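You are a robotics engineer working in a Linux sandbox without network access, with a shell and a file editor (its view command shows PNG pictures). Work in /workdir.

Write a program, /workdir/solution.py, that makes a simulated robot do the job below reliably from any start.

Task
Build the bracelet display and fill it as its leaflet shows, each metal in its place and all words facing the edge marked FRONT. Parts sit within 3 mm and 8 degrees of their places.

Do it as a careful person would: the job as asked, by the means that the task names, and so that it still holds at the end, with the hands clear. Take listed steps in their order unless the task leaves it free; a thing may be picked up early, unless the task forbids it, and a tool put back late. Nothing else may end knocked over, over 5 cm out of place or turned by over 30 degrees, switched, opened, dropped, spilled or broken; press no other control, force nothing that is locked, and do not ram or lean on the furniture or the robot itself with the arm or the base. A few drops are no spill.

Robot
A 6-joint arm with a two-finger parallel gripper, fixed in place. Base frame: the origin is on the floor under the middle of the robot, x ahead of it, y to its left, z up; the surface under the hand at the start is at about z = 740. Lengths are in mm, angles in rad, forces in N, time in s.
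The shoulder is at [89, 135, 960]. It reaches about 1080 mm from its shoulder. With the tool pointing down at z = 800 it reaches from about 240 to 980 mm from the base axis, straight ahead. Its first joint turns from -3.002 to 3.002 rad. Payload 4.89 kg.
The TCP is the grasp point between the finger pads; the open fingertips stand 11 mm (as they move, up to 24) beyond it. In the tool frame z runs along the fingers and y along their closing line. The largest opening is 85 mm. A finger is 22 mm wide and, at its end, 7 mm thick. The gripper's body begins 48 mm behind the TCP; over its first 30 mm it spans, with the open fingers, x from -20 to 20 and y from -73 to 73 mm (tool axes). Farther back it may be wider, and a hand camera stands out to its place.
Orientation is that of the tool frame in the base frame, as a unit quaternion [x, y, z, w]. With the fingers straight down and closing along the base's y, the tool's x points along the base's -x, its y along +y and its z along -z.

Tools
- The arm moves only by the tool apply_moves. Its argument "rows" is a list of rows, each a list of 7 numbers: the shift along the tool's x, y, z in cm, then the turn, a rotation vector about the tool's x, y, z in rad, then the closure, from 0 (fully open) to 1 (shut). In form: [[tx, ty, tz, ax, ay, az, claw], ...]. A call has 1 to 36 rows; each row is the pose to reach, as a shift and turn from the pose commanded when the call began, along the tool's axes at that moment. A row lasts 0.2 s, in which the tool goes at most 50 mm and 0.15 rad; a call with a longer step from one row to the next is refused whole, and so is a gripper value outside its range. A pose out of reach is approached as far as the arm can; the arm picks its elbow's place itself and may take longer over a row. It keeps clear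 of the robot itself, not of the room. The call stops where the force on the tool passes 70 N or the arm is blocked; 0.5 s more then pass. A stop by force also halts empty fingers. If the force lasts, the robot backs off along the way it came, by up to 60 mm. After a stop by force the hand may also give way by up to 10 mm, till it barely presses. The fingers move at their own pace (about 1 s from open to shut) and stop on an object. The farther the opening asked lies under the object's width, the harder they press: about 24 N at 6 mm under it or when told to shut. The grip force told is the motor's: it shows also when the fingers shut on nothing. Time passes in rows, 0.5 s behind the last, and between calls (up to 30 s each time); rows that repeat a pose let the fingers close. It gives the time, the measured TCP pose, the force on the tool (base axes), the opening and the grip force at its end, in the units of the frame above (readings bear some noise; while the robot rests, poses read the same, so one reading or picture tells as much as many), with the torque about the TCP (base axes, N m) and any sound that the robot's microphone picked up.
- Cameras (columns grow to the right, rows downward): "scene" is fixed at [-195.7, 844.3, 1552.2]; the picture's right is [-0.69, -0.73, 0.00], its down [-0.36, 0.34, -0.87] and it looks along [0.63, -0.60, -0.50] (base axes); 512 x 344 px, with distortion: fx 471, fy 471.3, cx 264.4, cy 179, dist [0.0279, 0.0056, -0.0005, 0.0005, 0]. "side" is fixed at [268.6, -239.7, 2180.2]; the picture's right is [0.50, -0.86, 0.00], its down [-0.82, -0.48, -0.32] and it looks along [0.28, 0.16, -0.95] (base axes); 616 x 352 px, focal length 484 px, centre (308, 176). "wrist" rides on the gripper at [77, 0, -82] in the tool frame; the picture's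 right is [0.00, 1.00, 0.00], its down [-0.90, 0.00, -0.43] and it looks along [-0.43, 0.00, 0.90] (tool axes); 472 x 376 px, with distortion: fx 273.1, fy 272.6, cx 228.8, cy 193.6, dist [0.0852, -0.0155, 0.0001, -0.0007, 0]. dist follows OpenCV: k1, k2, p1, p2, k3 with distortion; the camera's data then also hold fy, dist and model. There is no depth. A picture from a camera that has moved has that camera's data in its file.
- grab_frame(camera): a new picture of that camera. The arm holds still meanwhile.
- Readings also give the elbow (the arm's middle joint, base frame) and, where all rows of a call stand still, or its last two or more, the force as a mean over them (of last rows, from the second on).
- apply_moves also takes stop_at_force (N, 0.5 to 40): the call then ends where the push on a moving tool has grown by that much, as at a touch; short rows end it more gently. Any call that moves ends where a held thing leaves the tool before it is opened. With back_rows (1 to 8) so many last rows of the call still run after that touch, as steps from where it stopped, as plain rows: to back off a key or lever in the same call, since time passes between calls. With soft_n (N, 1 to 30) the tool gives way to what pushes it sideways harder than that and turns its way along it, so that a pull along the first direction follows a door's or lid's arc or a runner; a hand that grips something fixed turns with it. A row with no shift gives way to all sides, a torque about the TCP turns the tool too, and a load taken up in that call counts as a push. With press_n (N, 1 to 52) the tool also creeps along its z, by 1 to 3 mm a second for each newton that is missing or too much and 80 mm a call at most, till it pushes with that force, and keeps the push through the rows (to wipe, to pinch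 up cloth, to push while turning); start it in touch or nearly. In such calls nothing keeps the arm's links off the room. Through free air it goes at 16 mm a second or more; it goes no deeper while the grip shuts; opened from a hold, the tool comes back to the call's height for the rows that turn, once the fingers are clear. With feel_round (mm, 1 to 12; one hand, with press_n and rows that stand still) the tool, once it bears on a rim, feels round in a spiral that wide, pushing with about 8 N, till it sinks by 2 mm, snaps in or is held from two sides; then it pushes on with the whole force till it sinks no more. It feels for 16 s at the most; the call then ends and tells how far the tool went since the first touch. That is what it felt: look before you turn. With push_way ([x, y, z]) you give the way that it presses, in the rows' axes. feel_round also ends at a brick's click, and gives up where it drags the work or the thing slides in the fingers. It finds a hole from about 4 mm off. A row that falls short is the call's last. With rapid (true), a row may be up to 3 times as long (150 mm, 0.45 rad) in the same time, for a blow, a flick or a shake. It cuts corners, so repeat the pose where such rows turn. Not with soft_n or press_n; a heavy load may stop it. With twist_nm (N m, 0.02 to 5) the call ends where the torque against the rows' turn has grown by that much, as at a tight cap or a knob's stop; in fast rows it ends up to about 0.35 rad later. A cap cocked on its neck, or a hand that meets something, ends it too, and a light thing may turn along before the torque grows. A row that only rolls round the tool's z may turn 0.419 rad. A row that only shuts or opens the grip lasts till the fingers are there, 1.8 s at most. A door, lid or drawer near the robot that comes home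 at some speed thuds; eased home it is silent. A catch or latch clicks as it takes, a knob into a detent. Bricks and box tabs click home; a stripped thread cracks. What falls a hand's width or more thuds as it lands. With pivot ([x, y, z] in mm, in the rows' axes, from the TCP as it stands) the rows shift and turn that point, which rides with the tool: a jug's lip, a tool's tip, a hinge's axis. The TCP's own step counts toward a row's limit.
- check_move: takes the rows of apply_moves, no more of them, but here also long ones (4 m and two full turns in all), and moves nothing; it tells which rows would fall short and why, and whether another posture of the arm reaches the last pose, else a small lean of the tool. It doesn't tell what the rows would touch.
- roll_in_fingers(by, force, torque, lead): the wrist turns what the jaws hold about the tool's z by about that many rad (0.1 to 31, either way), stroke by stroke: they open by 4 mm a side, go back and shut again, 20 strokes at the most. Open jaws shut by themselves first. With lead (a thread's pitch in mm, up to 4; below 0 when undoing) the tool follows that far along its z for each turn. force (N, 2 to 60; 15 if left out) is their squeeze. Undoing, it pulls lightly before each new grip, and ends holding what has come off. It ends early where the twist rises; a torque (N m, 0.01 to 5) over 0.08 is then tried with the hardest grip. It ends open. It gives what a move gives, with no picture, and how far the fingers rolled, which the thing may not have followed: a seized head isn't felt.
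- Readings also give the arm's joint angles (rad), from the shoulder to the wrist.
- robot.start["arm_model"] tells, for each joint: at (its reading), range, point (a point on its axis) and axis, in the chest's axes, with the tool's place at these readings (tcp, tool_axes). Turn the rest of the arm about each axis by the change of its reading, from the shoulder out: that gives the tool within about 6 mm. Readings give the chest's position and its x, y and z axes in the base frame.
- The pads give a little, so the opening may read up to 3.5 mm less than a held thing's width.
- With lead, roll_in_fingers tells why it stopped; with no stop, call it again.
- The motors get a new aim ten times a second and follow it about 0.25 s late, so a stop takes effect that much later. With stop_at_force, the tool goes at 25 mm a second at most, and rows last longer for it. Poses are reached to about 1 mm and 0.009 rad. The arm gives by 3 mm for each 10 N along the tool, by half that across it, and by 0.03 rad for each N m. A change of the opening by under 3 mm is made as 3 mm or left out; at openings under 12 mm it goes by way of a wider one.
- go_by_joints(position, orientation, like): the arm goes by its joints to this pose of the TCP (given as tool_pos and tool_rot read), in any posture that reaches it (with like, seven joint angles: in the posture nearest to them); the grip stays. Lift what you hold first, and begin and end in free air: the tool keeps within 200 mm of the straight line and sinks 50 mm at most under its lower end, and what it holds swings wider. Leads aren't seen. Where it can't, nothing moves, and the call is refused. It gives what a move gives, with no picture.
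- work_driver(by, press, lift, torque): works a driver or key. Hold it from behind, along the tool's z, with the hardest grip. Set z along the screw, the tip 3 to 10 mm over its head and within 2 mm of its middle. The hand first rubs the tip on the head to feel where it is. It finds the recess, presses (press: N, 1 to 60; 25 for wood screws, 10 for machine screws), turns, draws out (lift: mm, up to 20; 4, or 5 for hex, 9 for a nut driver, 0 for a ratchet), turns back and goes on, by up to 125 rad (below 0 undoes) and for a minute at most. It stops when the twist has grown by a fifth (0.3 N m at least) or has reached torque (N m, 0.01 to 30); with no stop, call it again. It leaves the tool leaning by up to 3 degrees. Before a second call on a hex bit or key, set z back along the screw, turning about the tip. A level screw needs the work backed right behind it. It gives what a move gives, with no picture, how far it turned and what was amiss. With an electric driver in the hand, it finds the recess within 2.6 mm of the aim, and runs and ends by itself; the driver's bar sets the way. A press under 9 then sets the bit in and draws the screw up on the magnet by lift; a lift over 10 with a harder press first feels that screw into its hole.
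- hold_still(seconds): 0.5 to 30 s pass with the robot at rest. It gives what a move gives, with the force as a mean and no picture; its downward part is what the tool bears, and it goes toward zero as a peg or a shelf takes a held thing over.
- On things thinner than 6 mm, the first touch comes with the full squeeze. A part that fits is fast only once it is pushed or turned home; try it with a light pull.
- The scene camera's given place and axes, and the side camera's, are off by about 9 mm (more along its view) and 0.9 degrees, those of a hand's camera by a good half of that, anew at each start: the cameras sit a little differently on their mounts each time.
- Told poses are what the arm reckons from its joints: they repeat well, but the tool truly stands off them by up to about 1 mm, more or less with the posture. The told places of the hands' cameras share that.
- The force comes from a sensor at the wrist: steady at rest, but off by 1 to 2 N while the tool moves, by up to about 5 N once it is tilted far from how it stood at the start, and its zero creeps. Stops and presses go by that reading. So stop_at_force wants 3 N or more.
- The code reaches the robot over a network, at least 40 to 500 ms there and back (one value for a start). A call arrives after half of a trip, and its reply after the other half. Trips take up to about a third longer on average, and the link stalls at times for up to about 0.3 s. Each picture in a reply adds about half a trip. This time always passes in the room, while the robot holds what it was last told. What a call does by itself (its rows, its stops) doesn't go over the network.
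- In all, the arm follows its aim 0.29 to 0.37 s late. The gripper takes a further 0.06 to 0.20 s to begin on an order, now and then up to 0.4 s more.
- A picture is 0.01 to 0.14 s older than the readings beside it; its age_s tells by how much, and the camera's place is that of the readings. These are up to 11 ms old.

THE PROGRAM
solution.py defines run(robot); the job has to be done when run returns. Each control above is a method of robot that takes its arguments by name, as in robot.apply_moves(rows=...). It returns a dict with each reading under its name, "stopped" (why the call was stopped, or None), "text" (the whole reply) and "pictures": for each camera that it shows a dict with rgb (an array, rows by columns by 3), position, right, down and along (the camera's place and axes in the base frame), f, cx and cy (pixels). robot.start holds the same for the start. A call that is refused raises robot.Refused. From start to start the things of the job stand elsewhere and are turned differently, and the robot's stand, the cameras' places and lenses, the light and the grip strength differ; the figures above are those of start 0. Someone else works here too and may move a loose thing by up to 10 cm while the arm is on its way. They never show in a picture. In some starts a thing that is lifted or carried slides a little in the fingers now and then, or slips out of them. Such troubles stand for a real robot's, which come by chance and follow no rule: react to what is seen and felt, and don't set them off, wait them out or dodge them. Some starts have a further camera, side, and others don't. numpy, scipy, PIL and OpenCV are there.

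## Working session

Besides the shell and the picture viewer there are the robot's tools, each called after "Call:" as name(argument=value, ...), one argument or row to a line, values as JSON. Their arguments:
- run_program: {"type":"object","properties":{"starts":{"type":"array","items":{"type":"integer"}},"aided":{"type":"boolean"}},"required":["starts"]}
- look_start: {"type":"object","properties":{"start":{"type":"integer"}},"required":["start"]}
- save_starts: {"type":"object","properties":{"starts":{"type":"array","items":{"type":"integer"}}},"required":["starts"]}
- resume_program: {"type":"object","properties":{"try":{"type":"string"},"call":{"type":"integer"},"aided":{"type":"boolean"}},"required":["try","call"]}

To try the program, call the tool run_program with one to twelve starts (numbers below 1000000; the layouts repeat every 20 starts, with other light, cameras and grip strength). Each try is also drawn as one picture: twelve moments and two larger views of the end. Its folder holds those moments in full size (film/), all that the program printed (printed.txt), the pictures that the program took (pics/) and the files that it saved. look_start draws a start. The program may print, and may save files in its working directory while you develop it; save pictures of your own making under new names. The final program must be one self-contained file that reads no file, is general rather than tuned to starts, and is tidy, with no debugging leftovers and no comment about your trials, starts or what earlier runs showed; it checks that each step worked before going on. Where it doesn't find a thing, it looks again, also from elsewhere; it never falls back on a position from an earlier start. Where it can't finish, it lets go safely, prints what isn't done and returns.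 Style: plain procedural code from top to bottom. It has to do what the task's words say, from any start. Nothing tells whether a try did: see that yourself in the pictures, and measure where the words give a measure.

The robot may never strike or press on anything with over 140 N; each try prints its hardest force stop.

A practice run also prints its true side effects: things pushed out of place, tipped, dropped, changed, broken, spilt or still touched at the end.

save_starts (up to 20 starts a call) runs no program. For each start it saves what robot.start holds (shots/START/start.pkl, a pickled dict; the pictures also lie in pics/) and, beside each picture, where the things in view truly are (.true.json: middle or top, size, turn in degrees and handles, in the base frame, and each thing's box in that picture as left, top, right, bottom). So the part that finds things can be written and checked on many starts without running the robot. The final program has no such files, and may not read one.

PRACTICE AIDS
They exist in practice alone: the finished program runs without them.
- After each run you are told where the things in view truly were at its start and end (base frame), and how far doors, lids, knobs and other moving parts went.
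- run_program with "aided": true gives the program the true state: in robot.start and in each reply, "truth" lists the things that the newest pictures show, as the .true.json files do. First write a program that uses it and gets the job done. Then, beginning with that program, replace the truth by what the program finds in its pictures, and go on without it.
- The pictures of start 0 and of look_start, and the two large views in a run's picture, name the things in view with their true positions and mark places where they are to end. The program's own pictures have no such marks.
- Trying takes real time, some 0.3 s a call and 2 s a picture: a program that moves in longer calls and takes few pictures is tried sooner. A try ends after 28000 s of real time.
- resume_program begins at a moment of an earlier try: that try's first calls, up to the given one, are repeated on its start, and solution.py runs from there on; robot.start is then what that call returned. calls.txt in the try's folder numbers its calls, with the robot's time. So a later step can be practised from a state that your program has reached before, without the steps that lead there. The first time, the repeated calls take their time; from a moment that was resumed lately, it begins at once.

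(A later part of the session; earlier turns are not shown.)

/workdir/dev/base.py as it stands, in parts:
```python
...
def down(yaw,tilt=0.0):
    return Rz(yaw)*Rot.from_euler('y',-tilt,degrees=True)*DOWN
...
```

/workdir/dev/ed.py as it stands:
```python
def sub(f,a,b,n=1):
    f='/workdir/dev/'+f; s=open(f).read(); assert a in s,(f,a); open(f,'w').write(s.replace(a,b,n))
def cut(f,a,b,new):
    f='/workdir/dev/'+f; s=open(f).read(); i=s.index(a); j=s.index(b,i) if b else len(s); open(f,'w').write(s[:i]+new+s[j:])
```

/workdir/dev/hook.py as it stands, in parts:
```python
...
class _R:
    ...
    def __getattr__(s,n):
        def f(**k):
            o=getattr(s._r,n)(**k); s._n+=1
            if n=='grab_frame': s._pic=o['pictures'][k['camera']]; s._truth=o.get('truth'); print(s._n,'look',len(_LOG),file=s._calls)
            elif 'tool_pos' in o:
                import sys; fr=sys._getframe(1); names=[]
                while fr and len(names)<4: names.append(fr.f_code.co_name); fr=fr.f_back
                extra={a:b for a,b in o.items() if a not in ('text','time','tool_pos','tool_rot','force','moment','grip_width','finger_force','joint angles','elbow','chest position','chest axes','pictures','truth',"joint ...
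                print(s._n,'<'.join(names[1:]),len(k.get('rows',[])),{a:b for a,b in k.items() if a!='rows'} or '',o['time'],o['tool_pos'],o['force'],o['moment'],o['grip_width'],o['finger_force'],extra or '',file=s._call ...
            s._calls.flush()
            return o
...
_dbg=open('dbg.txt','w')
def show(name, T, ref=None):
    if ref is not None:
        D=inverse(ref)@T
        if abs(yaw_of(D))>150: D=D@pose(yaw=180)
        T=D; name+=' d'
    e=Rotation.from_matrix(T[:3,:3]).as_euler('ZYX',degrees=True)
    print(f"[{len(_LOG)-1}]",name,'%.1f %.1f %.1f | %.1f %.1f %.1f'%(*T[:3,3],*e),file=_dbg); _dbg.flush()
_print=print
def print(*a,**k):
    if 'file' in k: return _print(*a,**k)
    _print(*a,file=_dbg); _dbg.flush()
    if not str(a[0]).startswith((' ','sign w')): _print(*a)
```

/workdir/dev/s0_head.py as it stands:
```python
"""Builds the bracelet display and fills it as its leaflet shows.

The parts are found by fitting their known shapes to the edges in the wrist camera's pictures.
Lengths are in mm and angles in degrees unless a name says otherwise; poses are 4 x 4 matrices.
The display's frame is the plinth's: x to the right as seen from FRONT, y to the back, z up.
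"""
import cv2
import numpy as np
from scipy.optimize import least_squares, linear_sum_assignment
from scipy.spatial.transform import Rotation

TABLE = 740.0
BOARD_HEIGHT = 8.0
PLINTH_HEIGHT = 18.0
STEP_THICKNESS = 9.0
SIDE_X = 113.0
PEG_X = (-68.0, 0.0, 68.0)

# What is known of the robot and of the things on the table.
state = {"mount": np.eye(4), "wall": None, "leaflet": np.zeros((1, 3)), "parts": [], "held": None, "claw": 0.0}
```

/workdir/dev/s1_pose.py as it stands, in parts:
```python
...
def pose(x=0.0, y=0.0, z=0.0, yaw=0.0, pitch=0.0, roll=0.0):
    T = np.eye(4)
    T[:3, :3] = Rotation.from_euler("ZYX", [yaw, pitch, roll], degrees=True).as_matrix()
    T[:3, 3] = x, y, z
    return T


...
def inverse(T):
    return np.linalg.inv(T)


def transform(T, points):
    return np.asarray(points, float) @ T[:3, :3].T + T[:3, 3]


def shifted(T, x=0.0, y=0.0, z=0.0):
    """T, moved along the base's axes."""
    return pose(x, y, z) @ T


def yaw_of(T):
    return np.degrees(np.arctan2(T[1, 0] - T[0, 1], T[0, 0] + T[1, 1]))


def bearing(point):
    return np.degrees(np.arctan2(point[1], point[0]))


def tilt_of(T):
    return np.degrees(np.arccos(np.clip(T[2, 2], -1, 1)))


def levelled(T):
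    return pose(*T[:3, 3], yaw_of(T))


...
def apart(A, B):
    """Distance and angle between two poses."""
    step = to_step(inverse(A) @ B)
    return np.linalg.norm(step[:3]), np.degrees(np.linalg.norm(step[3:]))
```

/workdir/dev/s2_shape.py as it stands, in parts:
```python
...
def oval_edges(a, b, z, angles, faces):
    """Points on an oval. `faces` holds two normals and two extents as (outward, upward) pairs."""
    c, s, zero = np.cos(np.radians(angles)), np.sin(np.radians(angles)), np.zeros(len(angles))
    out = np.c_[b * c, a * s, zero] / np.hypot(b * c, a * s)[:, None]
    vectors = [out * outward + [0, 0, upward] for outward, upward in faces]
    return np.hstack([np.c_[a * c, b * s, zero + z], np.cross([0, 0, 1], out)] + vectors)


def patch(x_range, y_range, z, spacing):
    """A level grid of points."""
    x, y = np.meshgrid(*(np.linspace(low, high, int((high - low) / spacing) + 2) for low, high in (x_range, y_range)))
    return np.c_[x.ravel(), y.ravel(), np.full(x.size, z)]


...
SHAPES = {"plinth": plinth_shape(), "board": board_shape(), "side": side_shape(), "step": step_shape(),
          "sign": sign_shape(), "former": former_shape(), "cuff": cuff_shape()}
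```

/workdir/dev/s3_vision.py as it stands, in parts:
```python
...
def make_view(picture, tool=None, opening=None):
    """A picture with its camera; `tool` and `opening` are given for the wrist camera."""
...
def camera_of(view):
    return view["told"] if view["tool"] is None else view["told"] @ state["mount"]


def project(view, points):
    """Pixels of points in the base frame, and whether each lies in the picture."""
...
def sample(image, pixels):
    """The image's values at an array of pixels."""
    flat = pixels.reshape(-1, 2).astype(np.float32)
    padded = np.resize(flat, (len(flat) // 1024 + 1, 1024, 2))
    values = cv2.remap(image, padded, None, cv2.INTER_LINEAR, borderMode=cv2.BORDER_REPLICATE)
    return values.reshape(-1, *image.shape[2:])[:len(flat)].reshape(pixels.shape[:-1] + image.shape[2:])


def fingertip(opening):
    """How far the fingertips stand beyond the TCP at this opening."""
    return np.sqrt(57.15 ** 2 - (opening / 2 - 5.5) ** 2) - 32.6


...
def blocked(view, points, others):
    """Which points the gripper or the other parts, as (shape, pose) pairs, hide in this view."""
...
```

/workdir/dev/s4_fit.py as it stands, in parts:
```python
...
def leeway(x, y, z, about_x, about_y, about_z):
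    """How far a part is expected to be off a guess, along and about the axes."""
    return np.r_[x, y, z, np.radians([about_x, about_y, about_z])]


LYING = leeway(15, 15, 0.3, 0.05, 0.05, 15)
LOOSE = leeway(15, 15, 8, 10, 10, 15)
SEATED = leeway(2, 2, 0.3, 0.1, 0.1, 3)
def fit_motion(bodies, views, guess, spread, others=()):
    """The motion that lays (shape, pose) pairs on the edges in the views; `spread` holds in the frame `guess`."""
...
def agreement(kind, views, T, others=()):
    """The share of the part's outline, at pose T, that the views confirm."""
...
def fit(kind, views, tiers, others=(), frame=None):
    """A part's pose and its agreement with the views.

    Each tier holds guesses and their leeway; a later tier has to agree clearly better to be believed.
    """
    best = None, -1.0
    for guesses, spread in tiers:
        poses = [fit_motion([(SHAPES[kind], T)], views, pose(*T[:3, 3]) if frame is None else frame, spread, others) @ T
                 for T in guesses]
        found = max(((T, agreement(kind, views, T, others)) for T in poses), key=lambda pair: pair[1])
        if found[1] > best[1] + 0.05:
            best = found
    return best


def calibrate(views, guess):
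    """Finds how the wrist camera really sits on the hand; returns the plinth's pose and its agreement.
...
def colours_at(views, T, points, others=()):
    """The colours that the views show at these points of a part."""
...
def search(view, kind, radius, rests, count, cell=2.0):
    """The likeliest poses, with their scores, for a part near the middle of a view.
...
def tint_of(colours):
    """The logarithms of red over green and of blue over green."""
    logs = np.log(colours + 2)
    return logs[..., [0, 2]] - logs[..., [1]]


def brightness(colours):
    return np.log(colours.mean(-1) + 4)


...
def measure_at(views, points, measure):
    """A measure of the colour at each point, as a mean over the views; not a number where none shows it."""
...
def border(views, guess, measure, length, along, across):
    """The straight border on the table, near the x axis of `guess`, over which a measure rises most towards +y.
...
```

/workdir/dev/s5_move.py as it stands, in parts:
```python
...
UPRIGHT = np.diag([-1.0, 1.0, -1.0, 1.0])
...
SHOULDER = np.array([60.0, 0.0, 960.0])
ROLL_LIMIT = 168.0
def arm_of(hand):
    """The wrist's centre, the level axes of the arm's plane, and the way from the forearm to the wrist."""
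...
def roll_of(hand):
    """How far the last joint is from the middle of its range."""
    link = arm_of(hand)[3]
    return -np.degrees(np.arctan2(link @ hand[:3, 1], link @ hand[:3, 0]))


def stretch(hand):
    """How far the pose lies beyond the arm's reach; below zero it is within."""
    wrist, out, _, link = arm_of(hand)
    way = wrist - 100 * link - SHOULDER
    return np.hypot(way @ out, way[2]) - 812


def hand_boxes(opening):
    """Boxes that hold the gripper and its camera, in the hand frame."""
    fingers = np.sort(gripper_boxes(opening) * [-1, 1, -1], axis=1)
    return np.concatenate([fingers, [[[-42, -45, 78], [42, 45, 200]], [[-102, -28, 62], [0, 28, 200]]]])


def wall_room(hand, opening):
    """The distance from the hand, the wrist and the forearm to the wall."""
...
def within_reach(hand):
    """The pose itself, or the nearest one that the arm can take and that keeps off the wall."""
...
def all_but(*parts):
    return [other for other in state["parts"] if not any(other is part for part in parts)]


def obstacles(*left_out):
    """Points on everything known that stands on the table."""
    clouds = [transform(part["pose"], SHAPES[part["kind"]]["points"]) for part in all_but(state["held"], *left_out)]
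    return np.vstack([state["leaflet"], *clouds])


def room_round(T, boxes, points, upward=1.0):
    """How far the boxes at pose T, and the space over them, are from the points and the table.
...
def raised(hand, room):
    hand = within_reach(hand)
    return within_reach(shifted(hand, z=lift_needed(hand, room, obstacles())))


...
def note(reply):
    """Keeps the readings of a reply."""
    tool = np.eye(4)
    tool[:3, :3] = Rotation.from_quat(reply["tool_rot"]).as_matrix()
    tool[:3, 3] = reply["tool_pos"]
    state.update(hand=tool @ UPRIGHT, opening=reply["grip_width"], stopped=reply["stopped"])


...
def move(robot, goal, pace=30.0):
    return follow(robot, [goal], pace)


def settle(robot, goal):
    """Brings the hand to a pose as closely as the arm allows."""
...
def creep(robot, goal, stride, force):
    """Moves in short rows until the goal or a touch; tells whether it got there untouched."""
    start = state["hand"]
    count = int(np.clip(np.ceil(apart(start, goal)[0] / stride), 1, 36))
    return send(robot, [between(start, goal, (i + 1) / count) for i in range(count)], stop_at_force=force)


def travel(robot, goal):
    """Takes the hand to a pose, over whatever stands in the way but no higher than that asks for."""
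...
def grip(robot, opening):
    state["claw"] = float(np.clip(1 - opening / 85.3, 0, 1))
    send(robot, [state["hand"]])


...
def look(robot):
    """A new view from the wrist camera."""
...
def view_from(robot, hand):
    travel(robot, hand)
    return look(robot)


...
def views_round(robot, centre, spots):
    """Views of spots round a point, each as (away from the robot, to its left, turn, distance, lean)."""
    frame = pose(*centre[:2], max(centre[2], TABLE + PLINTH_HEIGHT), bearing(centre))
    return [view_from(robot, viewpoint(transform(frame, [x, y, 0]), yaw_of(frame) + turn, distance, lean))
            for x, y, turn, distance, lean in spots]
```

View /workdir/pics/a.png

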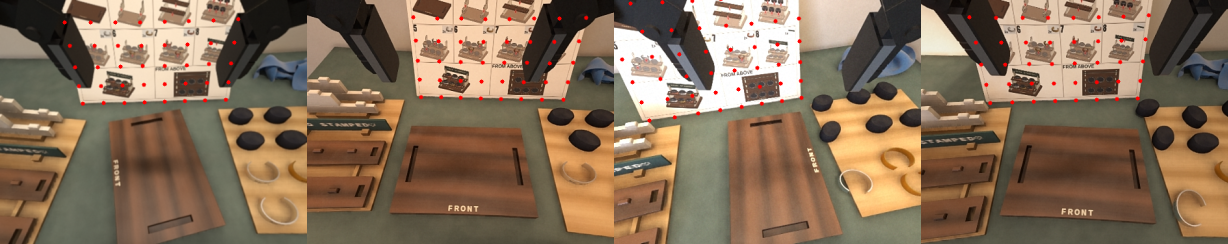

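```bash
cd /workdir/dev
cat > s6_find.py <<'EOF'


# ---------------------------------------------------------------- finding the parts

COUNT = {"board": 2, "side": 2, "step": 2, "sign": 1, "former": 6, "cuff": 6}
# The heights over the table at which each kind is laid out.
LAID_OUT = {"board": (0,), "side": (24,), "step": (18,), "sign": (12,), "former": (0, BOARD_HEIGHT), "cuff": (0, BOARD_HEIGHT)}
# The ways in which a part can rest on level ground, upright first.
RESTS = {"side": [pose(z=13), pose(z=5, pitch=90), pose(z=5, pitch=-90)],
         "step": [pose(), pose(z=27, roll=90), pose(z=27, roll=-90), pose(z=16, roll=180)],
         "sign": [pose(), pose(z=2, roll=90), pose(z=2, roll=-90)],
         "former": [pose(), pose(z=20.1, roll=90), pose(z=20.1, roll=-90), pose(z=26, roll=180)],
         "cuff": [pose(), pose(z=23.2, roll=90), pose(z=19.5, roll=-90)]}
# The agreement from which on a part counts as found.
CONFIRMED = {"board": 0.48, "side": 0.42, "step": 0.38, "sign": 0.4, "former": 0.33, "cuff": 0.28}
# How each metal tints what it mirrors.
TINTS = {"aluminium": (0.0, 0.0), "brass": (0.47, -1.2), "copper": (0.85, -0.62)}


def parts_of(kind):
    return [part for part in state["parts"] if part["kind"] == kind]


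def display():
    """The plinth and what has been put in place on it."""
    return [part for part in state["parts"] if part["placed"]]


def bodies_of(parts):
    return [(SHAPES[part["kind"]], part["pose"]) for part in parts]


def hiding(*parts):
    """The other known parts, which may hide these."""
    return bodies_of(all_but(state["held"], *parts))


def lettering(views, T, points):
    """How much the brightness varies over these points of a part, as it does where words stand."""
    colours = colours_at(views, T, points)
    return np.std(brightness(colours)) if len(colours) > 30 else 0.0


def sign_words(views, T):
    facing = [view for view in views if transform(inverse(T), camera_of(view)[:3, 3])[1] < -40]
    return lettering(facing, T @ pose(roll=90), patch((-100, 100), (14, 32), 2.5, 3.3))


def tints_of(cuff, views):
    """Compares the colours on a cuff's wall with those of the ground that the wall mirrors."""
    T, rows, tints = cuff["pose"], oval_edges(29.8, 22.3, 7.5, np.linspace(130, 410, 57), [(1, 0)]), []
    for view in views:
        to_eye = transform(inverse(T), camera_of(view)[:3, 3]) - rows[:, :3]
        slant = (to_eye * rows[:, 6:9]).sum(1) / np.linalg.norm(to_eye, axis=1)
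        out, seen, both = np.sign(slant)[:, None] * rows[:, 6:9], np.abs(slant) > 0.25, []
        for points in (transform(T, rows[:, :3] + out), transform(T, rows[:, :3] + 9 * out - [0, 0, 7.5])):
            pixels, inside = project(view, points)
            seen &= inside & ~blocked(view, points, hiding(cuff))
            both.append(tint_of(sample(view["image"], pixels)))
        tints.append((both[0] - both[1])[seen])
    return np.vstack(tints)


def name_metals(cuffs, views):
    """Adds what the views show of these cuffs' colours, and shares the metals out, two cuffs to each."""
    for cuff in cuffs:
        if not cuff["handled"]:
            cuff["tints"] = np.vstack([cuff.get("tints", np.zeros((1, 2))), tints_of(cuff, views)])
    cuffs, metals = parts_of("cuff"), 2 * list(TINTS)
    if cuffs:
        misfit = [[np.sum((np.median(cuff["tints"], axis=0) - TINTS[metal]) ** 2)
                   + 100 * (cuff["handled"] and cuff["metal"] != metal) for metal in metals] for cuff in cuffs]
        for i, j in zip(*linear_sum_assignment(misfit)):
            cuffs[i]["metal"] = metals[j]


def middle_of(kind, T):
    return transform(T, [0, 0, SHAPES[kind]["points"][:, 2].max() / 2])


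def looks_right(kind, views, T):
    """Whether the colours suit a part of this kind, and no known part is in its place."""
    for other in state["parts"]:
        least = 150 if kind == "board" else 30 if kind == other["kind"] else 15
        if (kind == "board") == (other["kind"] == "board"):
            if np.linalg.norm(middle_of(kind, T) - middle_of(other["kind"], other["pose"])) < least:
                return False
    dark = {"former": patch((-17, 17), (-7, 7), 13, 5), "sign": transform(pose(roll=90), patch((-100, 100), (6, 38), 0, 8))}
    if kind not in dark:
        return True
    colours = colours_at(views, T, dark[kind], hiding())
    return len(colours) > 10 and np.median(colours[:, 0]) < 0.45 * state["plinth_red"]


def fit_loose(kind, views, guess, others):
    """Fits a loose part: lying as laid out if it may be, else level at any height, or else anyhow."""
    laid_out = [pose(*guess[:2, 3], TABLE + height, yaw_of(guess)) for height in LAID_OUT[kind]
                if abs(guess[2, 3] - TABLE - height) < 12 and tilt_of(guess) < 25]
    level = [levelled(guess)] if tilt_of(guess) < 25 and not laid_out else []
    return fit(kind, views, [(laid_out, LYING), (level, LEVEL), ([guess], LOOSE)], others)


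def add_part(kind, T, views):
    if kind == "sign":
        T = max(T, T @ pose(yaw=180), key=lambda turned: sign_words(views, turned))
    state["parts"].append({"kind": kind, "pose": T, "home": T, "metal": None, "placed": False, "handled": False,
                           "fallen": False, "failed": []})


def discover(kind, views):
    """Adds the parts of a kind that the views show lying as laid out, and that aren't known yet."""
    fits = []
    for view in views:
        for _, guess in search(view, kind, 1.1 * (camera_of(view)[2, 3] - TABLE), [pose(z=np.mean(LAID_OUT[kind]))], 8):
            if not any(apart(guess, T)[0] < 8 and score > CONFIRMED[kind] + 0.1 for T, score in fits):
                fits.append(fit_loose(kind, views, guess, hiding()))
    for T, score in sorted(fits, key=lambda pair: -pair[1]):
        if score > CONFIRMED[kind] and len(parts_of(kind)) < COUNT[kind] and looks_right(kind, views, T):
            add_part(kind, T, views)
            show(f"found {kind} {score:.2f}", T)


def refit(part, views):
    """Fits a part anew; tells whether the views confirm it."""
    kind = part["kind"]
    if part["placed"]:
        T, score = fit(kind, views, [([part["pose"]], SEATED), ([part["pose"]], LOOSE)], hiding(part))
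    else:
        T, score = fit_loose(kind, views, part["pose"], hiding(part))
    show(f"  refit {kind} {score:.2f}", T, part["pose"])
    if score > CONFIRMED[kind] - 0.08:
        part["pose"] = T
    return score > CONFIRMED[kind] - 0.08


def in_sight(part, views):
    """Whether a view has nearly all of a part in it."""
    points = transform(part["pose"], SHAPES[part["kind"]]["edges"][::4, :3])
    return any(np.mean(project(view, points)[1] & ~blocked(view, points, hiding(part))) > 0.8 for view in views)


def take_stock(views, kinds):
    """Forgets the loose parts that are gone from their places, and adds those that are new."""
    for kind in kinds:
        for part in parts_of(kind):
            if not part["placed"] and in_sight(part, views) and not refit(part, views):
                state["parts"] = all_but(part)
        if len(parts_of(kind)) < COUNT[kind]:
            discover(kind, views)
    name_metals(parts_of("cuff"), views)
    show("  metals " + " ".join(f"{c['metal'][:2]}{np.round(np.median(c['tints'], axis=0), 2)}" for c in parts_of("cuff")))


def find_plinth(robot):
    """Finds the plinth and its FRONT, and calibrates the wrist camera on it; tells whether that worked."""
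    for _ in range(4):
        scene = make_view(robot.grab_frame(camera="scene")["pictures"]["scene"])
        score, T = search(scene, "plinth", 700, [pose()], 1, 4.0)[0]
        view = views_round(robot, T[:3, 3], [(0, 0, 0, 370, 0)])[0] if score > 0.45 else look(robot)
        _, T = search(view, "plinth", 400, [pose()], 1, 3.0)[0]
        views = [view, *views_round(robot, T[:3, 3], [(0, -60, 0, 300, 25), (0, -170, 0, 330, 0), (0, -50, -110, 230, 0),
                                                      (-40, 0, 0, 190, 0), (0, 50, 90, 230, 0), (0, 170, 0, 330, 0)])]
        T, score = calibrate(views, T)
        if score > 0.62:
            front = patch((-22, 22), (-90, -80), PLINTH_HEIGHT, 1.5)
            add_part("plinth", max(T, T @ pose(yaw=180), key=lambda turned: lettering(views, turned, front)), views)
            state["parts"][0]["placed"], state["table"] = True, pose(*T[:3, 3], bearing(T[:, 3]))
            state["plinth_red"] = np.median(colours_at(views, T, patch((-90, 90), (-70, 70), PLINTH_HEIGHT, 20))[:, 0])
            ground = colours_at(views, state["table"], patch((-220, -150), (-120, 120), 0, 10))
            state["table_tint"] = np.median(tint_of(ground), axis=0)
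            show(f"plinth {score:.2f}", state["parts"][0]["pose"])
            return True
    return False


def find_surroundings(robot):
    """Finds the wall at the table's right edge and the leaflet behind the plinth, to keep off them."""
    centre, views = state["table"][:3, 3], []
    for spots in ([(20, 0, 0, 400, 10), (-20, -280, -10, 440, 0)], [(0, -300, -60, 400, 0), (60, 80, 0, 400, 0)]):
        views += views_round(robot, centre, spots)
        wall_rise, wall = border(views[1:], state["table"] @ pose(y=-570), bareness, 400, 80, 180)
        card_rise, card = border(views, state["table"] @ pose(220, yaw=-90), brightness, 410, 130, 110)
        if wall_rise > 0.3 and card_rise > 0.8:
            break
    if wall_rise > 0.3:
        state["wall"], state["table"] = wall, pose(*centre, yaw_of(wall))
    if card_rise > 0.8:
        state["leaflet"] = transform(card @ pose(roll=59), patch((-220, 220), (0, 330), 0, 12))
    show(f"wall {wall_rise:.2f} leaflet {card_rise:.2f}", wall)


def survey(robot, shift):
    """Takes stock of the parts to the left and right of the plinth, from viewpoints moved by `shift`."""
    centre = transform(state["table"], [*shift, 0])
    views = views_round(robot, centre, [(x, y, 0, 260, 0) for x, y in (
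        (130, -210), (130, -370), (-10, -370), (-150, -370), (-150, -210), (-10, -210))])
    take_stock(views, ("board", "former", "cuff"))
    views = views_round(robot, centre, [(-90, 290, 0, 350, 0), (-30, 350, 30, 300, 15), (80, 300, -30, 300, 0)])
    take_stock(views, ("side", "step", "sign", "board"))


def views_near(robot, place, kind, spread):
    distance = 250 if kind in ("former", "cuff") else 340
    return views_round(robot, place, [(-spread, -spread, 0, distance, 0), (-spread, spread, 0, distance, 10),
                                      (spread, spread / 2, 0, distance, 0), (spread, -spread, 0, distance, 0)])


def look_round(robot, part):
    """Takes stock of the parts near one that wasn't as expected."""
    views = views_near(robot, part["pose"][:3, 3], part["kind"], 60)
    take_stock(views, ("former", "cuff") if part["kind"] in ("former", "cuff") else ("side", "step", "sign"))


def fallen_pose(part, views):
    """Where the views show a fallen part, at any height and lying any way, and the agreement there."""
    kind, top = part["kind"], part["pose"][2, 3] - TABLE
    rests = [shifted(rest, z=height) for rest in RESTS[kind] for height in np.arange(5, max(top, 6), 25)]
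    guesses = [pair for view in views for pair in search(view, kind, 170, rests, 4)]
    guesses = [T for _, T in sorted(guesses, key=lambda pair: -pair[0]) if looks_right(kind, views, T)]
    fits = [fit(kind, views, [([T], LOOSE)], hiding()) for T in guesses[:40]]
    for T, _ in sorted(fits, key=lambda pair: -pair[1])[:4]:
        about = pose(*middle_of(kind, T))
        leans = [about @ pose(0, 0, 0, turn, lean) @ pose(yaw=-turn) @ inverse(about) @ T
                 for lean in (6, 15, 28) for turn in range(0, 360, 45)]
        fits.append(fit(kind, views, [(leans, LOOSE)], hiding()))
    return max((pair for pair in fits if looks_right(kind, views, pair[0])), key=lambda pair: pair[1], default=(None, 0))


def hunt(robot, part):
    """Looks for a part that slipped out of the fingers, and at what it may have hit."""
    kind, state["parts"] = part["kind"], all_but(part)
    move(robot, within_reach(shifted(state["hand"], z=80)))
    grip(robot, 85)
    for spread in (55, 110, 190):
        views = views_near(robot, part["pose"][:3, 3] - [0, 0, 25], kind, spread)
        follow_display(views)
        for other in all_but(*display()):
            if in_sight(other, views):
                refit(other, views)
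        T, score = fallen_pose(part, views)
        show(f"hunt {score:.2f}", T)
        if score > CONFIRMED[kind]:
            part.update(pose=T, fallen=False, failed=[])
            state["parts"].append(part)
            return


def follow_display(views):
    """Moves the plinth and all that is on it to where the views show them; tells whether they do."""
    parts = display()
    motion = fit_motion(bodies_of(parts), views, parts[0]["pose"], LYING, hiding(*parts))
    score = max(agreement(part["kind"], views, motion @ part["pose"], hiding(part)) for part in parts)
    show(f"  display {score:.2f}", motion @ parts[0]["pose"], parts[0]["pose"])
    if score > 0.35:
        for part in parts:
            part["pose"] = motion @ part["pose"]
    return score > 0.35


def find_display(robot):
    """Looks for the display from higher up, in case it has been moved."""
    plinth = display()[0]["pose"]
    views = views_near(robot, plinth[:3, 3], "plinth", 50)
    guesses = [T for view in views for _, T in search(view, "plinth", 220, [pose()], 2, 3.0)]
    T, score = fit("plinth", views, [([plinth], LYING), (guesses, LYING)])
    T = min(T, T @ pose(yaw=180), key=lambda turned: apart(plinth, turned)[1])
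    if score > 0.35:
        for part in display():
            part["pose"] = T @ inverse(plinth) @ part["pose"]
    return follow_display(views)
EOF
cat > s7_handle.py <<'EOF'


# ---------------------------------------------------------------- choosing a grasp

def oval_holds(a, b, z, slants):
    """Holds across an oval, for slants from its short axis with their costs."""
    return [((0, 0, z), turn + side * slant, 2 * np.hypot(a * np.sin(np.radians(slant)), b * np.cos(np.radians(slant))), cost)
            for slant, cost in slants for side in ((1, -1) if slant % 90 else (1,)) for turn in (0, 180)]


# Where the pads meet a part, the hand's turn, the width there and a cost.
HOLDS = {"side": [((0, 22, 53), 90, 10, 0), ((0, 22, 53), -90, 10, 10)],
         "step": [((x, 0, 4.5), yaw, 54, abs(x) / 8) for x in (0, -34, 34) for yaw in (0, 180)],
         "sign": [((0, 0, 33), yaw, 4, 0) for yaw in (0, 180)],
         "former": oval_holds(27.4, 20.1, 13, ((0, 0), (30, 2.5), (55, 4), (90, 3))),
         "cuff": oval_holds(30.7, 23.2, 7.5, ((60, 0), (54, 0.75), (48, 1.5), (72, 0), (90, 0)))}
# How far the fingertips reach past that point, and a cost.
DEPTHS = {"side": ((9, 0),), "step": ((4, 0), (2, 1.5)), "sign": ((7, 0),),
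          "former": ((4, 0), (-3, 2)), "cuff": ((5, 0), (2, 1.5), (-1.5, 3))}
GRASPS = {kind: [{"hand": pose(*point, yaw, pitch) @ pose(z=fingertip(width) - depth), "width": width, "cost": cost + more}
                 for point, yaw, width, cost in holds for depth, more in DEPTHS[kind] for pitch in np.arange(-180, 180, 7.5)]
          for kind, holds in HOLDS.items()}


def room_at(hand, width, points):
    """The room that the hand has round a grasp; far below zero where the arm can't take the pose."""
    over = hand @ pose(z=35)
    if (abs(roll_of(hand)) > ROLL_LIMIT - 5 or tilt_of(hand) > 62 or max(stretch(hand), stretch(over)) > -3
            or np.hypot(*(arm_of(over)[0] - SHOULDER)[:2]) < 290):
        return -100.0
    return min(room_round(hand, hand_boxes(width + 7), points, 3.0), wall_room(hand, width) - 6, wall_room(over, width) - 6)


def steadied(T):
    """A part's pose without a tilt that is too small to be measured."""
    return levelled(T) if tilt_of(T) < 3.5 else T


def best_grasp(part, targets):
    """The best grasp both for picking a part and for placing it at one of these poses.

    It comes with that target and with a merit, which is under -20 where the hand has no room.
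    """
    T, points, own = steadied(part["pose"]), obstacles(part), shifted(part["pose"], z=100)
    options, best = [], {"merit": -np.inf}
    for grasp in GRASPS[part["kind"]]:
        lean = tilt_of(T @ grasp["hand"])
        if lean < 62:
            failures = sum(np.allclose(grasp["hand"][:3, :3], other[:3, :3], atol=0.2) for other in part["failed"])
            options += [(grasp["cost"] + 3 * failures + lean / 12 + tilt_of(target @ grasp["hand"]) / 5, grasp, target)
                        for target in targets]
    for cost, grasp, target in sorted(options, key=lambda option: option[0]):
        if 5 - cost <= best["merit"]:
            break
        hand, width = grasp["hand"], grasp["width"]
        room = room_at(T @ hand, width, points)
        if room > -100:
            room = min(room, room_at(target @ hand, width, points) + 1)
            if room_round(own @ hand, hand_boxes(width + 7), transform(own, SHAPES[part["kind"]]["points"])) < 1:
                room = -100
        merit = min(room, 5) - 40 * (room < 0.7) - cost
        if merit > best["merit"]:
            best = {**grasp, "target": target, "merit": merit, "room": room}
    return best


# ---------------------------------------------------------------- picking

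# How a held part may have moved, in the hand's frame: hardly, by sliding, or by sliding and tipping.
FIRM = leeway(0.05, 0.5, 0.05, 0.05, 0.05, 0.3)
SLID = leeway(3, 0.5, 4, 0.05, 0.05, 0.3)
TIPPED = leeway(3, 0.5, 4, 0.1, 6, 0.3)


def sight(robot, hand, kind, height):
    """Two views from the sides of the place under a hand pose, with the hand turned as it is there."""
    near = {"side": -10, "step": -50, "sign": -50}.get(kind, 35)
    return [view_from(robot, raised(hand @ pose(x, y, height), 15)) for x, y in ((near, -45), (75, 40))]


def hover_height(kind, grasp):
    """How far the hand has to go back from a grasp to have its fingertips clear of the part."""
    points = transform(inverse(grasp["hand"]), SHAPES[kind]["points"])
    return points[np.abs(points[:, 0]) < 25, 2].max() + fingertip(grasp["width"]) + 12


def check_hold(robot):
    """Looks how the held part sits in the fingers now; a slip has to show clearly to be believed."""
    view, kind, before = look(robot), state["held"]["kind"], state["in_hand"]
    view.update(told=inverse(state["hand"]) @ view["told"], tool=UPRIGHT, held=[])
    oval = leeway(0, 0, 0, 2, 0, 4) * (kind in ("former", "cuff"))
    shifts = [pose(x, 0, z) @ before for x, z in ((0, 0), (0, -4), (0, -9), (0, 4), (4, 0), (-4, 0))]
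    tips = [pose(z=z, pitch=pitch) @ before for z in (0, -5) for pitch in (-14, -6, 0, 6, 14)]
    tiers = [([before], FIRM + oval), (shifts, SLID + oval), (tips, TIPPED + oval)]
    state["in_hand"], score = fit(kind, [view], tiers, (), pose())
    show(f"  hold {score:.2f} {state['opening']}", state["in_hand"] @ inverse(before))


def pick(robot, part, targets):
    """Takes a part in a way that suits one of these targets and lifts it; tells whether it is in the hand."""
    kind, metal, grasp = part["kind"], part["metal"], best_grasp(part, targets)
    views = sight(robot, steadied(part["pose"]) @ grasp["hand"], kind, hover_height(kind, grasp) + 10)
    if not refit(part, views):
        return False
    if kind == "cuff":
        name_metals([part], views)
    grasp = best_grasp(part, targets)
    show(f"  grasp merit {grasp['merit']:.1f} room {grasp['room']:.1f} w {grasp['width']:.0f}", grasp["hand"])
    if part["metal"] != metal or grasp["room"] < 0:
        return False
    width, hover = grasp["width"], hover_height(kind, grasp)
    grip(robot, width + (14 if width < 20 else 8))
    views.append(view_from(robot, steadied(part["pose"]) @ grasp["hand"] @ pose(z=hover)))
    if agreement(kind, views[-1:], part["pose"], hiding(part)) < 0.15 or not refit(part, views):
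        return False
    hand = steadied(part["pose"]) @ grasp["hand"]
    if settle(robot, hand @ pose(z=hover - 8)) and creep(robot, hand, 2.5, 5):
        grip(robot, 0)
        if abs(state["opening"] - width) < 1.3:
            state.update(held=part, in_hand=inverse(state["hand"]) @ part["pose"], width=width)
            part["handled"] = True
            check_hold(robot)
            creep(robot, shifted(state["hand"], z=20), 2.5, 20)
            return state["held"] is part
    show(f"  missed: opening {state['opening']} for {width:.1f}, {state['stopped']}", state["hand"], hand)
    part["failed"].append(grasp["hand"])
    grip(robot, max(state["opening"], width + 10))
    move(robot, hand @ pose(z=hover), 10)
    return False


# ---------------------------------------------------------------- placing

# How far a part goes down from first meeting its carrier until it is home.
ENTRY = {"side": 13, "step": 8, "sign": 19, "former": 8, "cuff": 26}


def alike(kind, T):
    """The poses that are the same to look at for a part of this kind."""
    return [T, T @ pose(yaw=180)] if kind in ("step", "former") else [T]


def seats_of(job):
    """Where a part may go, by where the parts that carry it really are."""
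    plinth = display()[0]["pose"]
    seat, carriers = levelled(plinth) @ job["place"], [other["part"] for other in job["on"]]
    if len(carriers) == 2:
        left, right = (transform(part["pose"], job["place"][:3, 3] - [0, 0, PLINTH_HEIGHT]) for part in carriers)
        seat = pose(*(left + right) / 2, bearing(right - left))
    elif carriers:
        T = min(alike(carriers[0]["kind"], levelled(carriers[0]["pose"])), key=lambda T: apart(T, plinth)[1])
        seat = T @ inverse(job["on"][0]["place"]) @ job["place"]
    return alike(job["kind"], shifted(seat, z=plinth[2, 3] + job["place"][2, 3] - seat[2, 3]))


def sight_seat(robot, job, hand):
    """Measures the display and a job's carriers, with the hand turned as it will be there."""
    views = sight(robot, hand, job["kind"], ENTRY[job["kind"]] + 20)
    if not follow_display(views) and find_display(robot):
        return
    for carrier in job["on"]:
        if in_sight(carrier["part"], views):
            refit(carrier["part"], views)


def best_target(targets):
    """The target that suits the way the part is held, and the room that the hand has there."""
    points = obstacles()
    hands = [target @ inverse(state["in_hand"]) for target in targets]
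    rooms = [room_at(hand, state["width"], points) for hand in hands]
    best = np.argmax([min(room, 5) - abs(roll_of(hand)) / 500 - tilt_of(hand) / 20 for room, hand in zip(rooms, hands)])
    return targets[best], rooms[best]


def lower(robot, target, entry, offsets):
    """Lowers the held part onto a target, trying these offsets while it lands on a rim; tells whether it is down."""
    for x, y in offsets:
        if not travel(robot, shifted(target, z=entry + 16) @ inverse(state["in_hand"])):
            return False
        check_hold(robot)
        hand = target @ inverse(state["in_hand"])
        if room_at(hand, state["width"], obstacles()) < -1:
            return False
        aim = shifted(hand, *levelled(hand)[:3, :3] @ [x, y, 0])
        if settle(robot, shifted(aim, z=entry + 4)):
            creep(robot, shifted(aim, z=-8), 1.0, 4)
        show(f"  down {x} {y} " + str(state["stopped"])[:18], state["hand"], hand)
        if not state["held"]:
            return False
        if state["stopped"] and state["hand"][2, 3] - hand[2, 3] < max(entry / 2, 3.5):
            return True
        move(robot, shifted(aim, z=entry + 16), 8)
        if not state["held"]:
            return False
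    return False


def insert(robot, job):
    """Brings the held part into its place; tells whether it went home."""
    for offsets in ([(0, 0), (0, 0)], [(0, 0), (1.2, 0), (-1.2, 0), (0, 1.1), (0, -1.1), (2.4, 0), (-2.4, 0)]):
        target, room = best_target(seats_of(job))
        if room < -1:
            return False
        if len(offsets) > 2:
            sight_seat(robot, job, target @ inverse(state["in_hand"]))
        if state["held"] and lower(robot, best_target(seats_of(job))[0], ENTRY[job["kind"]], offsets):
            return True
        if not state["held"]:
            return False
    return False


def release(robot):
    """Lets go and draws the hand back."""
    state["held"] = None
    grip(robot, state["opening"] + 8)
    move(robot, state["hand"] @ pose(z=35), 8)


def free_spot(robot, kind):
    """A pose on the bare table, between the display and the robot, with room round it."""
    frame = state["table"] @ pose(-220, yaw=90)
    views, points = views_round(robot, frame[:3, 3], [(0, 0, 0, 380, 0)]), obstacles()
    half = SHAPES[kind]["points"][:, 0].max() + 25
    ground = patch((-half, half), (-50, 50), 0, 10)

    def merit(T):
        bare = np.nan_to_num(measure_at(views, transform(T, ground), bareness)) > 0.3
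        return bare.mean() + room_round(shifted(T, z=60), np.array([[[-half, -50, -99], [half, 50, 0]]]), points, 9) / 200
    return max((frame @ pose(*place) for place in patch((-200, 200), (-60, 60), 0, 20)), key=merit)


def resting_places(robot, part):
    """Lists of poses in which to put a part down meanwhile, the most useful first."""
    kind = part["kind"]
    if kind in ("side", "sign"):
        return [[part["home"]]]
    spot = free_spot(robot, kind)
    turns = (0, 180) if kind == "step" else range(0, 360, 45)
    return [[spot @ pose(yaw=turn) @ rest for turn in turns for rest in rests] for rests in (RESTS[kind][:1], RESTS[kind][1:3])]


def put_down(robot, places):
    """Puts the held part down in the first of the lists of poses that the hand has room for."""
    entry = 16 if state["held"]["kind"] in ("side", "sign") else 0
    for targets in places:
        target, room = best_target(targets)
        if room > -1 and lower(robot, target, entry, [(0, 0), (0, 1), (0, -1)]):
            break
        if not state["held"]:
            return
    else:
        travel(robot, raised(shifted(state["hand"], *(places[0][0][:2, 3] - state["hand"][:2, 3])), 25))
        for _ in range(5):
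            if not creep(robot, shifted(state["hand"], z=-60), 2.0, 4):
                break
    if state["held"]:
        release(robot)


# ---------------------------------------------------------------- the job

def leaflet():
    """The leaflet's steps in their order: each part's kind, metal and place, and the steps that carry it."""
    def job(name, kind, place, on=(), metal=None):
        return {"name": name, "kind": kind, "place": place, "on": on, "metal": metal, "part": None}
    sides = [job(f"{name} side", "side", pose(x, 0, PLINTH_HEIGHT)) for name, x in (("left", -SIDE_X), ("right", SIDE_X))]
    steps = [job(f"{name} step", "step", pose(0, y, z), sides) for name, y, z in (("lower", -57.5, 44), ("upper", 22.5, 80))]
    formers = [job(f"{name} former of the {step['name']}", "former", step["place"] @ pose(x, 0, STEP_THICKNESS), [step])
               for step in steps for name, x in zip(("left", "middle", "right"), PEG_X)]
    cuffs = [job(f"{metal} cuff on the {former['name']}", "cuff", former["place"], [former], metal)
             for former, metal in zip(formers, ("aluminium", "brass", "copper", "copper", "aluminium", "brass"))]
    cuffs.sort(key=lambda cuff: cuff["metal"])
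    return [*sides, *steps, *formers, *cuffs, job("sign", "sign", pose(0, 74.6, 115), sides)]


def sits_within(job, distance, angle):
    """Whether a job's part is this near to its place."""
    kind, T = job["kind"], job["part"]["pose"]
    return any(np.linalg.norm(middle_of(kind, T) - middle_of(kind, place)) < distance and apart(T, place)[1] < angle
               for place in alike(kind, levelled(display()[0]["pose"]) @ job["place"]))


def next_part(job):
    """The loose part to take for a job: one that lies on the display, else the one that is easiest to take."""
    def merit(part):
        on_display = (np.abs(transform(inverse(display()[0]["pose"]), part["pose"][:3, 3])[:2]) < [135, 95]).all()
        return best_grasp(part, seats_of(job))["merit"] + 200 * on_display
    return max((part for part in parts_of(job["kind"]) if not part["placed"] and part["metal"] == job["metal"]),
               key=merit, default=None)


def turn_over(robot, part):
    """Moves a part that can't go into its place directly to where it can be taken better."""
    places = resting_places(robot, part)
    for i, targets in enumerate(places):
        if best_grasp(part, targets)["merit"] > -30:
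            if pick(robot, part, targets):
                put_down(robot, places[i:])
            return


def place_part(robot, job, part, patience):
    """Picks a part, puts it in its place and looks how it sits; tells whether it sits well."""
    grasp = best_grasp(part, seats_of(job))
    if grasp["merit"] < -30:
        turn_over(robot, part)
        return False
    sight_seat(robot, job, grasp["target"] @ grasp["hand"])
    if not pick(robot, part, seats_of(job)):
        return False
    if not insert(robot, job):
        if state["held"]:
            put_down(robot, resting_places(robot, part))
        return False
    hand = state["hand"]
    release(robot)
    views = sight(robot, hand, job["kind"], 40)
    follow_display(views)
    job["part"], part["placed"] = part, True
    part["pose"] = min(seats_of(job), key=lambda seat: apart(seat, part["pose"])[1]) if abs(tilt_of(part["pose"])) < 0 else part["pose"]
    part["placed"] = refit(part, views) and (sits_within(job, 2.2, 5.5) if patience else sits_within(job, 3, 8))
    show(f"  placed {part['placed']}", part["pose"], display()[0]["pose"] @ job["place"])
    return part["placed"]


def do_job(robot, job):
    """Does one step of the leaflet; tells whether it is done."""
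    shifts = [(0, 0), (-80, 60), (60, 30)]
    for attempt in range(10):
        part = next_part(job)
        if part is None and not shifts:
            return False
        if part is None:
            survey(robot, shifts.pop(0))
            continue
        show(f"== {job['name']}", part["pose"])
        if place_part(robot, job, part, attempt < 3):
            return True
        if part["fallen"]:
            hunt(robot, part)
        else:
            grip(robot, 85)
            look_round(robot, part)
    return False


def inspect(robot, jobs):
    """Looks at the whole display, and takes back the steps whose parts aren't in their places any more."""
    grip(robot, 85)
    views = views_round(robot, display()[0]["pose"][:3, 3] + [0, 0, 50], [
        (0, -60, 0, 240, 0), (-60, 0, 0, 230, 15), (0, 60, 0, 240, 0), (40, 0, 0, 270, 0)])
    follow_display(views)
    for job in jobs:
        if is_done(job) and in_sight(job["part"], views):
            job["part"]["placed"] = refit(job["part"], views) and sits_within(job, 3, 8)
            show(f"  final {job['name']} {job['part']['placed']}", job["part"]["pose"], display()[0]["pose"] @ job["place"])


def is_done(job):
    return job["part"] is not None and job["part"]["placed"]


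def run(robot):
    note(robot.start)
    first = make_view(robot.start["pictures"]["wrist"])
    state["tool_in_camera"] = inverse(first["told"]) @ state["hand"] @ UPRIGHT
    jobs = leaflet()
    if find_plinth(robot):
        find_surroundings(robot)
        survey(robot, (0, 0))
        for _ in range(2):
            went_well = all(do_job(robot, job) for job in jobs if not is_done(job))
            inspect(robot, jobs)
            if not went_well or all(map(is_done, jobs)):
                break
    missing = [job["name"] for job in jobs if not is_done(job)]
    print("Not done: " + "; ".join(missing) if missing else "The display is built and filled.")
EOF
python3 - <<'EOF'
from ed import *
sub('s7_handle.py','''    part["pose"] = min(seats_of(job), key=lambda seat: apart(seat, part["pose"])[1]) if abs(tilt_of(part["pose"])) < 0 else part["pose"]
''','')
sub('s4_fit.py','LOOSE = ','LEVEL = leeway(15, 15, 8, 0.05, 0.05, 15)\nLOOSE = ')
sub('s4_fit.py','''        found = max(((T, agreement(kind, views, T, others)) for T in poses), key=lambda pair: pair[1])''','''        found = max(((T, agreement(kind, views, T, others)) for T in poses), key=lambda pair: pair[1], default=best)''')
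sub('hook.py','''def show(name, T, ref=None):
''','''def show(name, T=None, ref=None):
    if T is None: print(f"[{len(_LOG)-1}]",name,file=_dbg); return
''')
sub('hook.py',"if n=='grab_frame': s._pic","if n=='grab_frame' and k['camera']=='wrist': s._pic")
sub('hook.py',"    if not str(a[0]).startswith((' ','sign w')): _print(*a)","    _print(*a)")
EOF
cat > build.sh <<'EOF'
#!/bin/bash
# usage: build.sh [extra files]; without any, the show(...) lines are stripped
cd /workdir/dev
cat s0_head.py s1_pose.py s2_shape.py s3_vision.py s4_fit.py s5_move.py s6_find.py s7_handle.py "$@" > ../solution.py
[ $# = 0 ] && sed -i '/^ *show(/d' ../solution.py
python3 -m py_compile ../solution.py && rm -rf ../__pycache__ && wc -l ../solution.py
EOF
./build.sh hook.py; python3 -m pyflakes ../solution.py 2>/dev/null | head
```

```text
1496 ../solution.py
```

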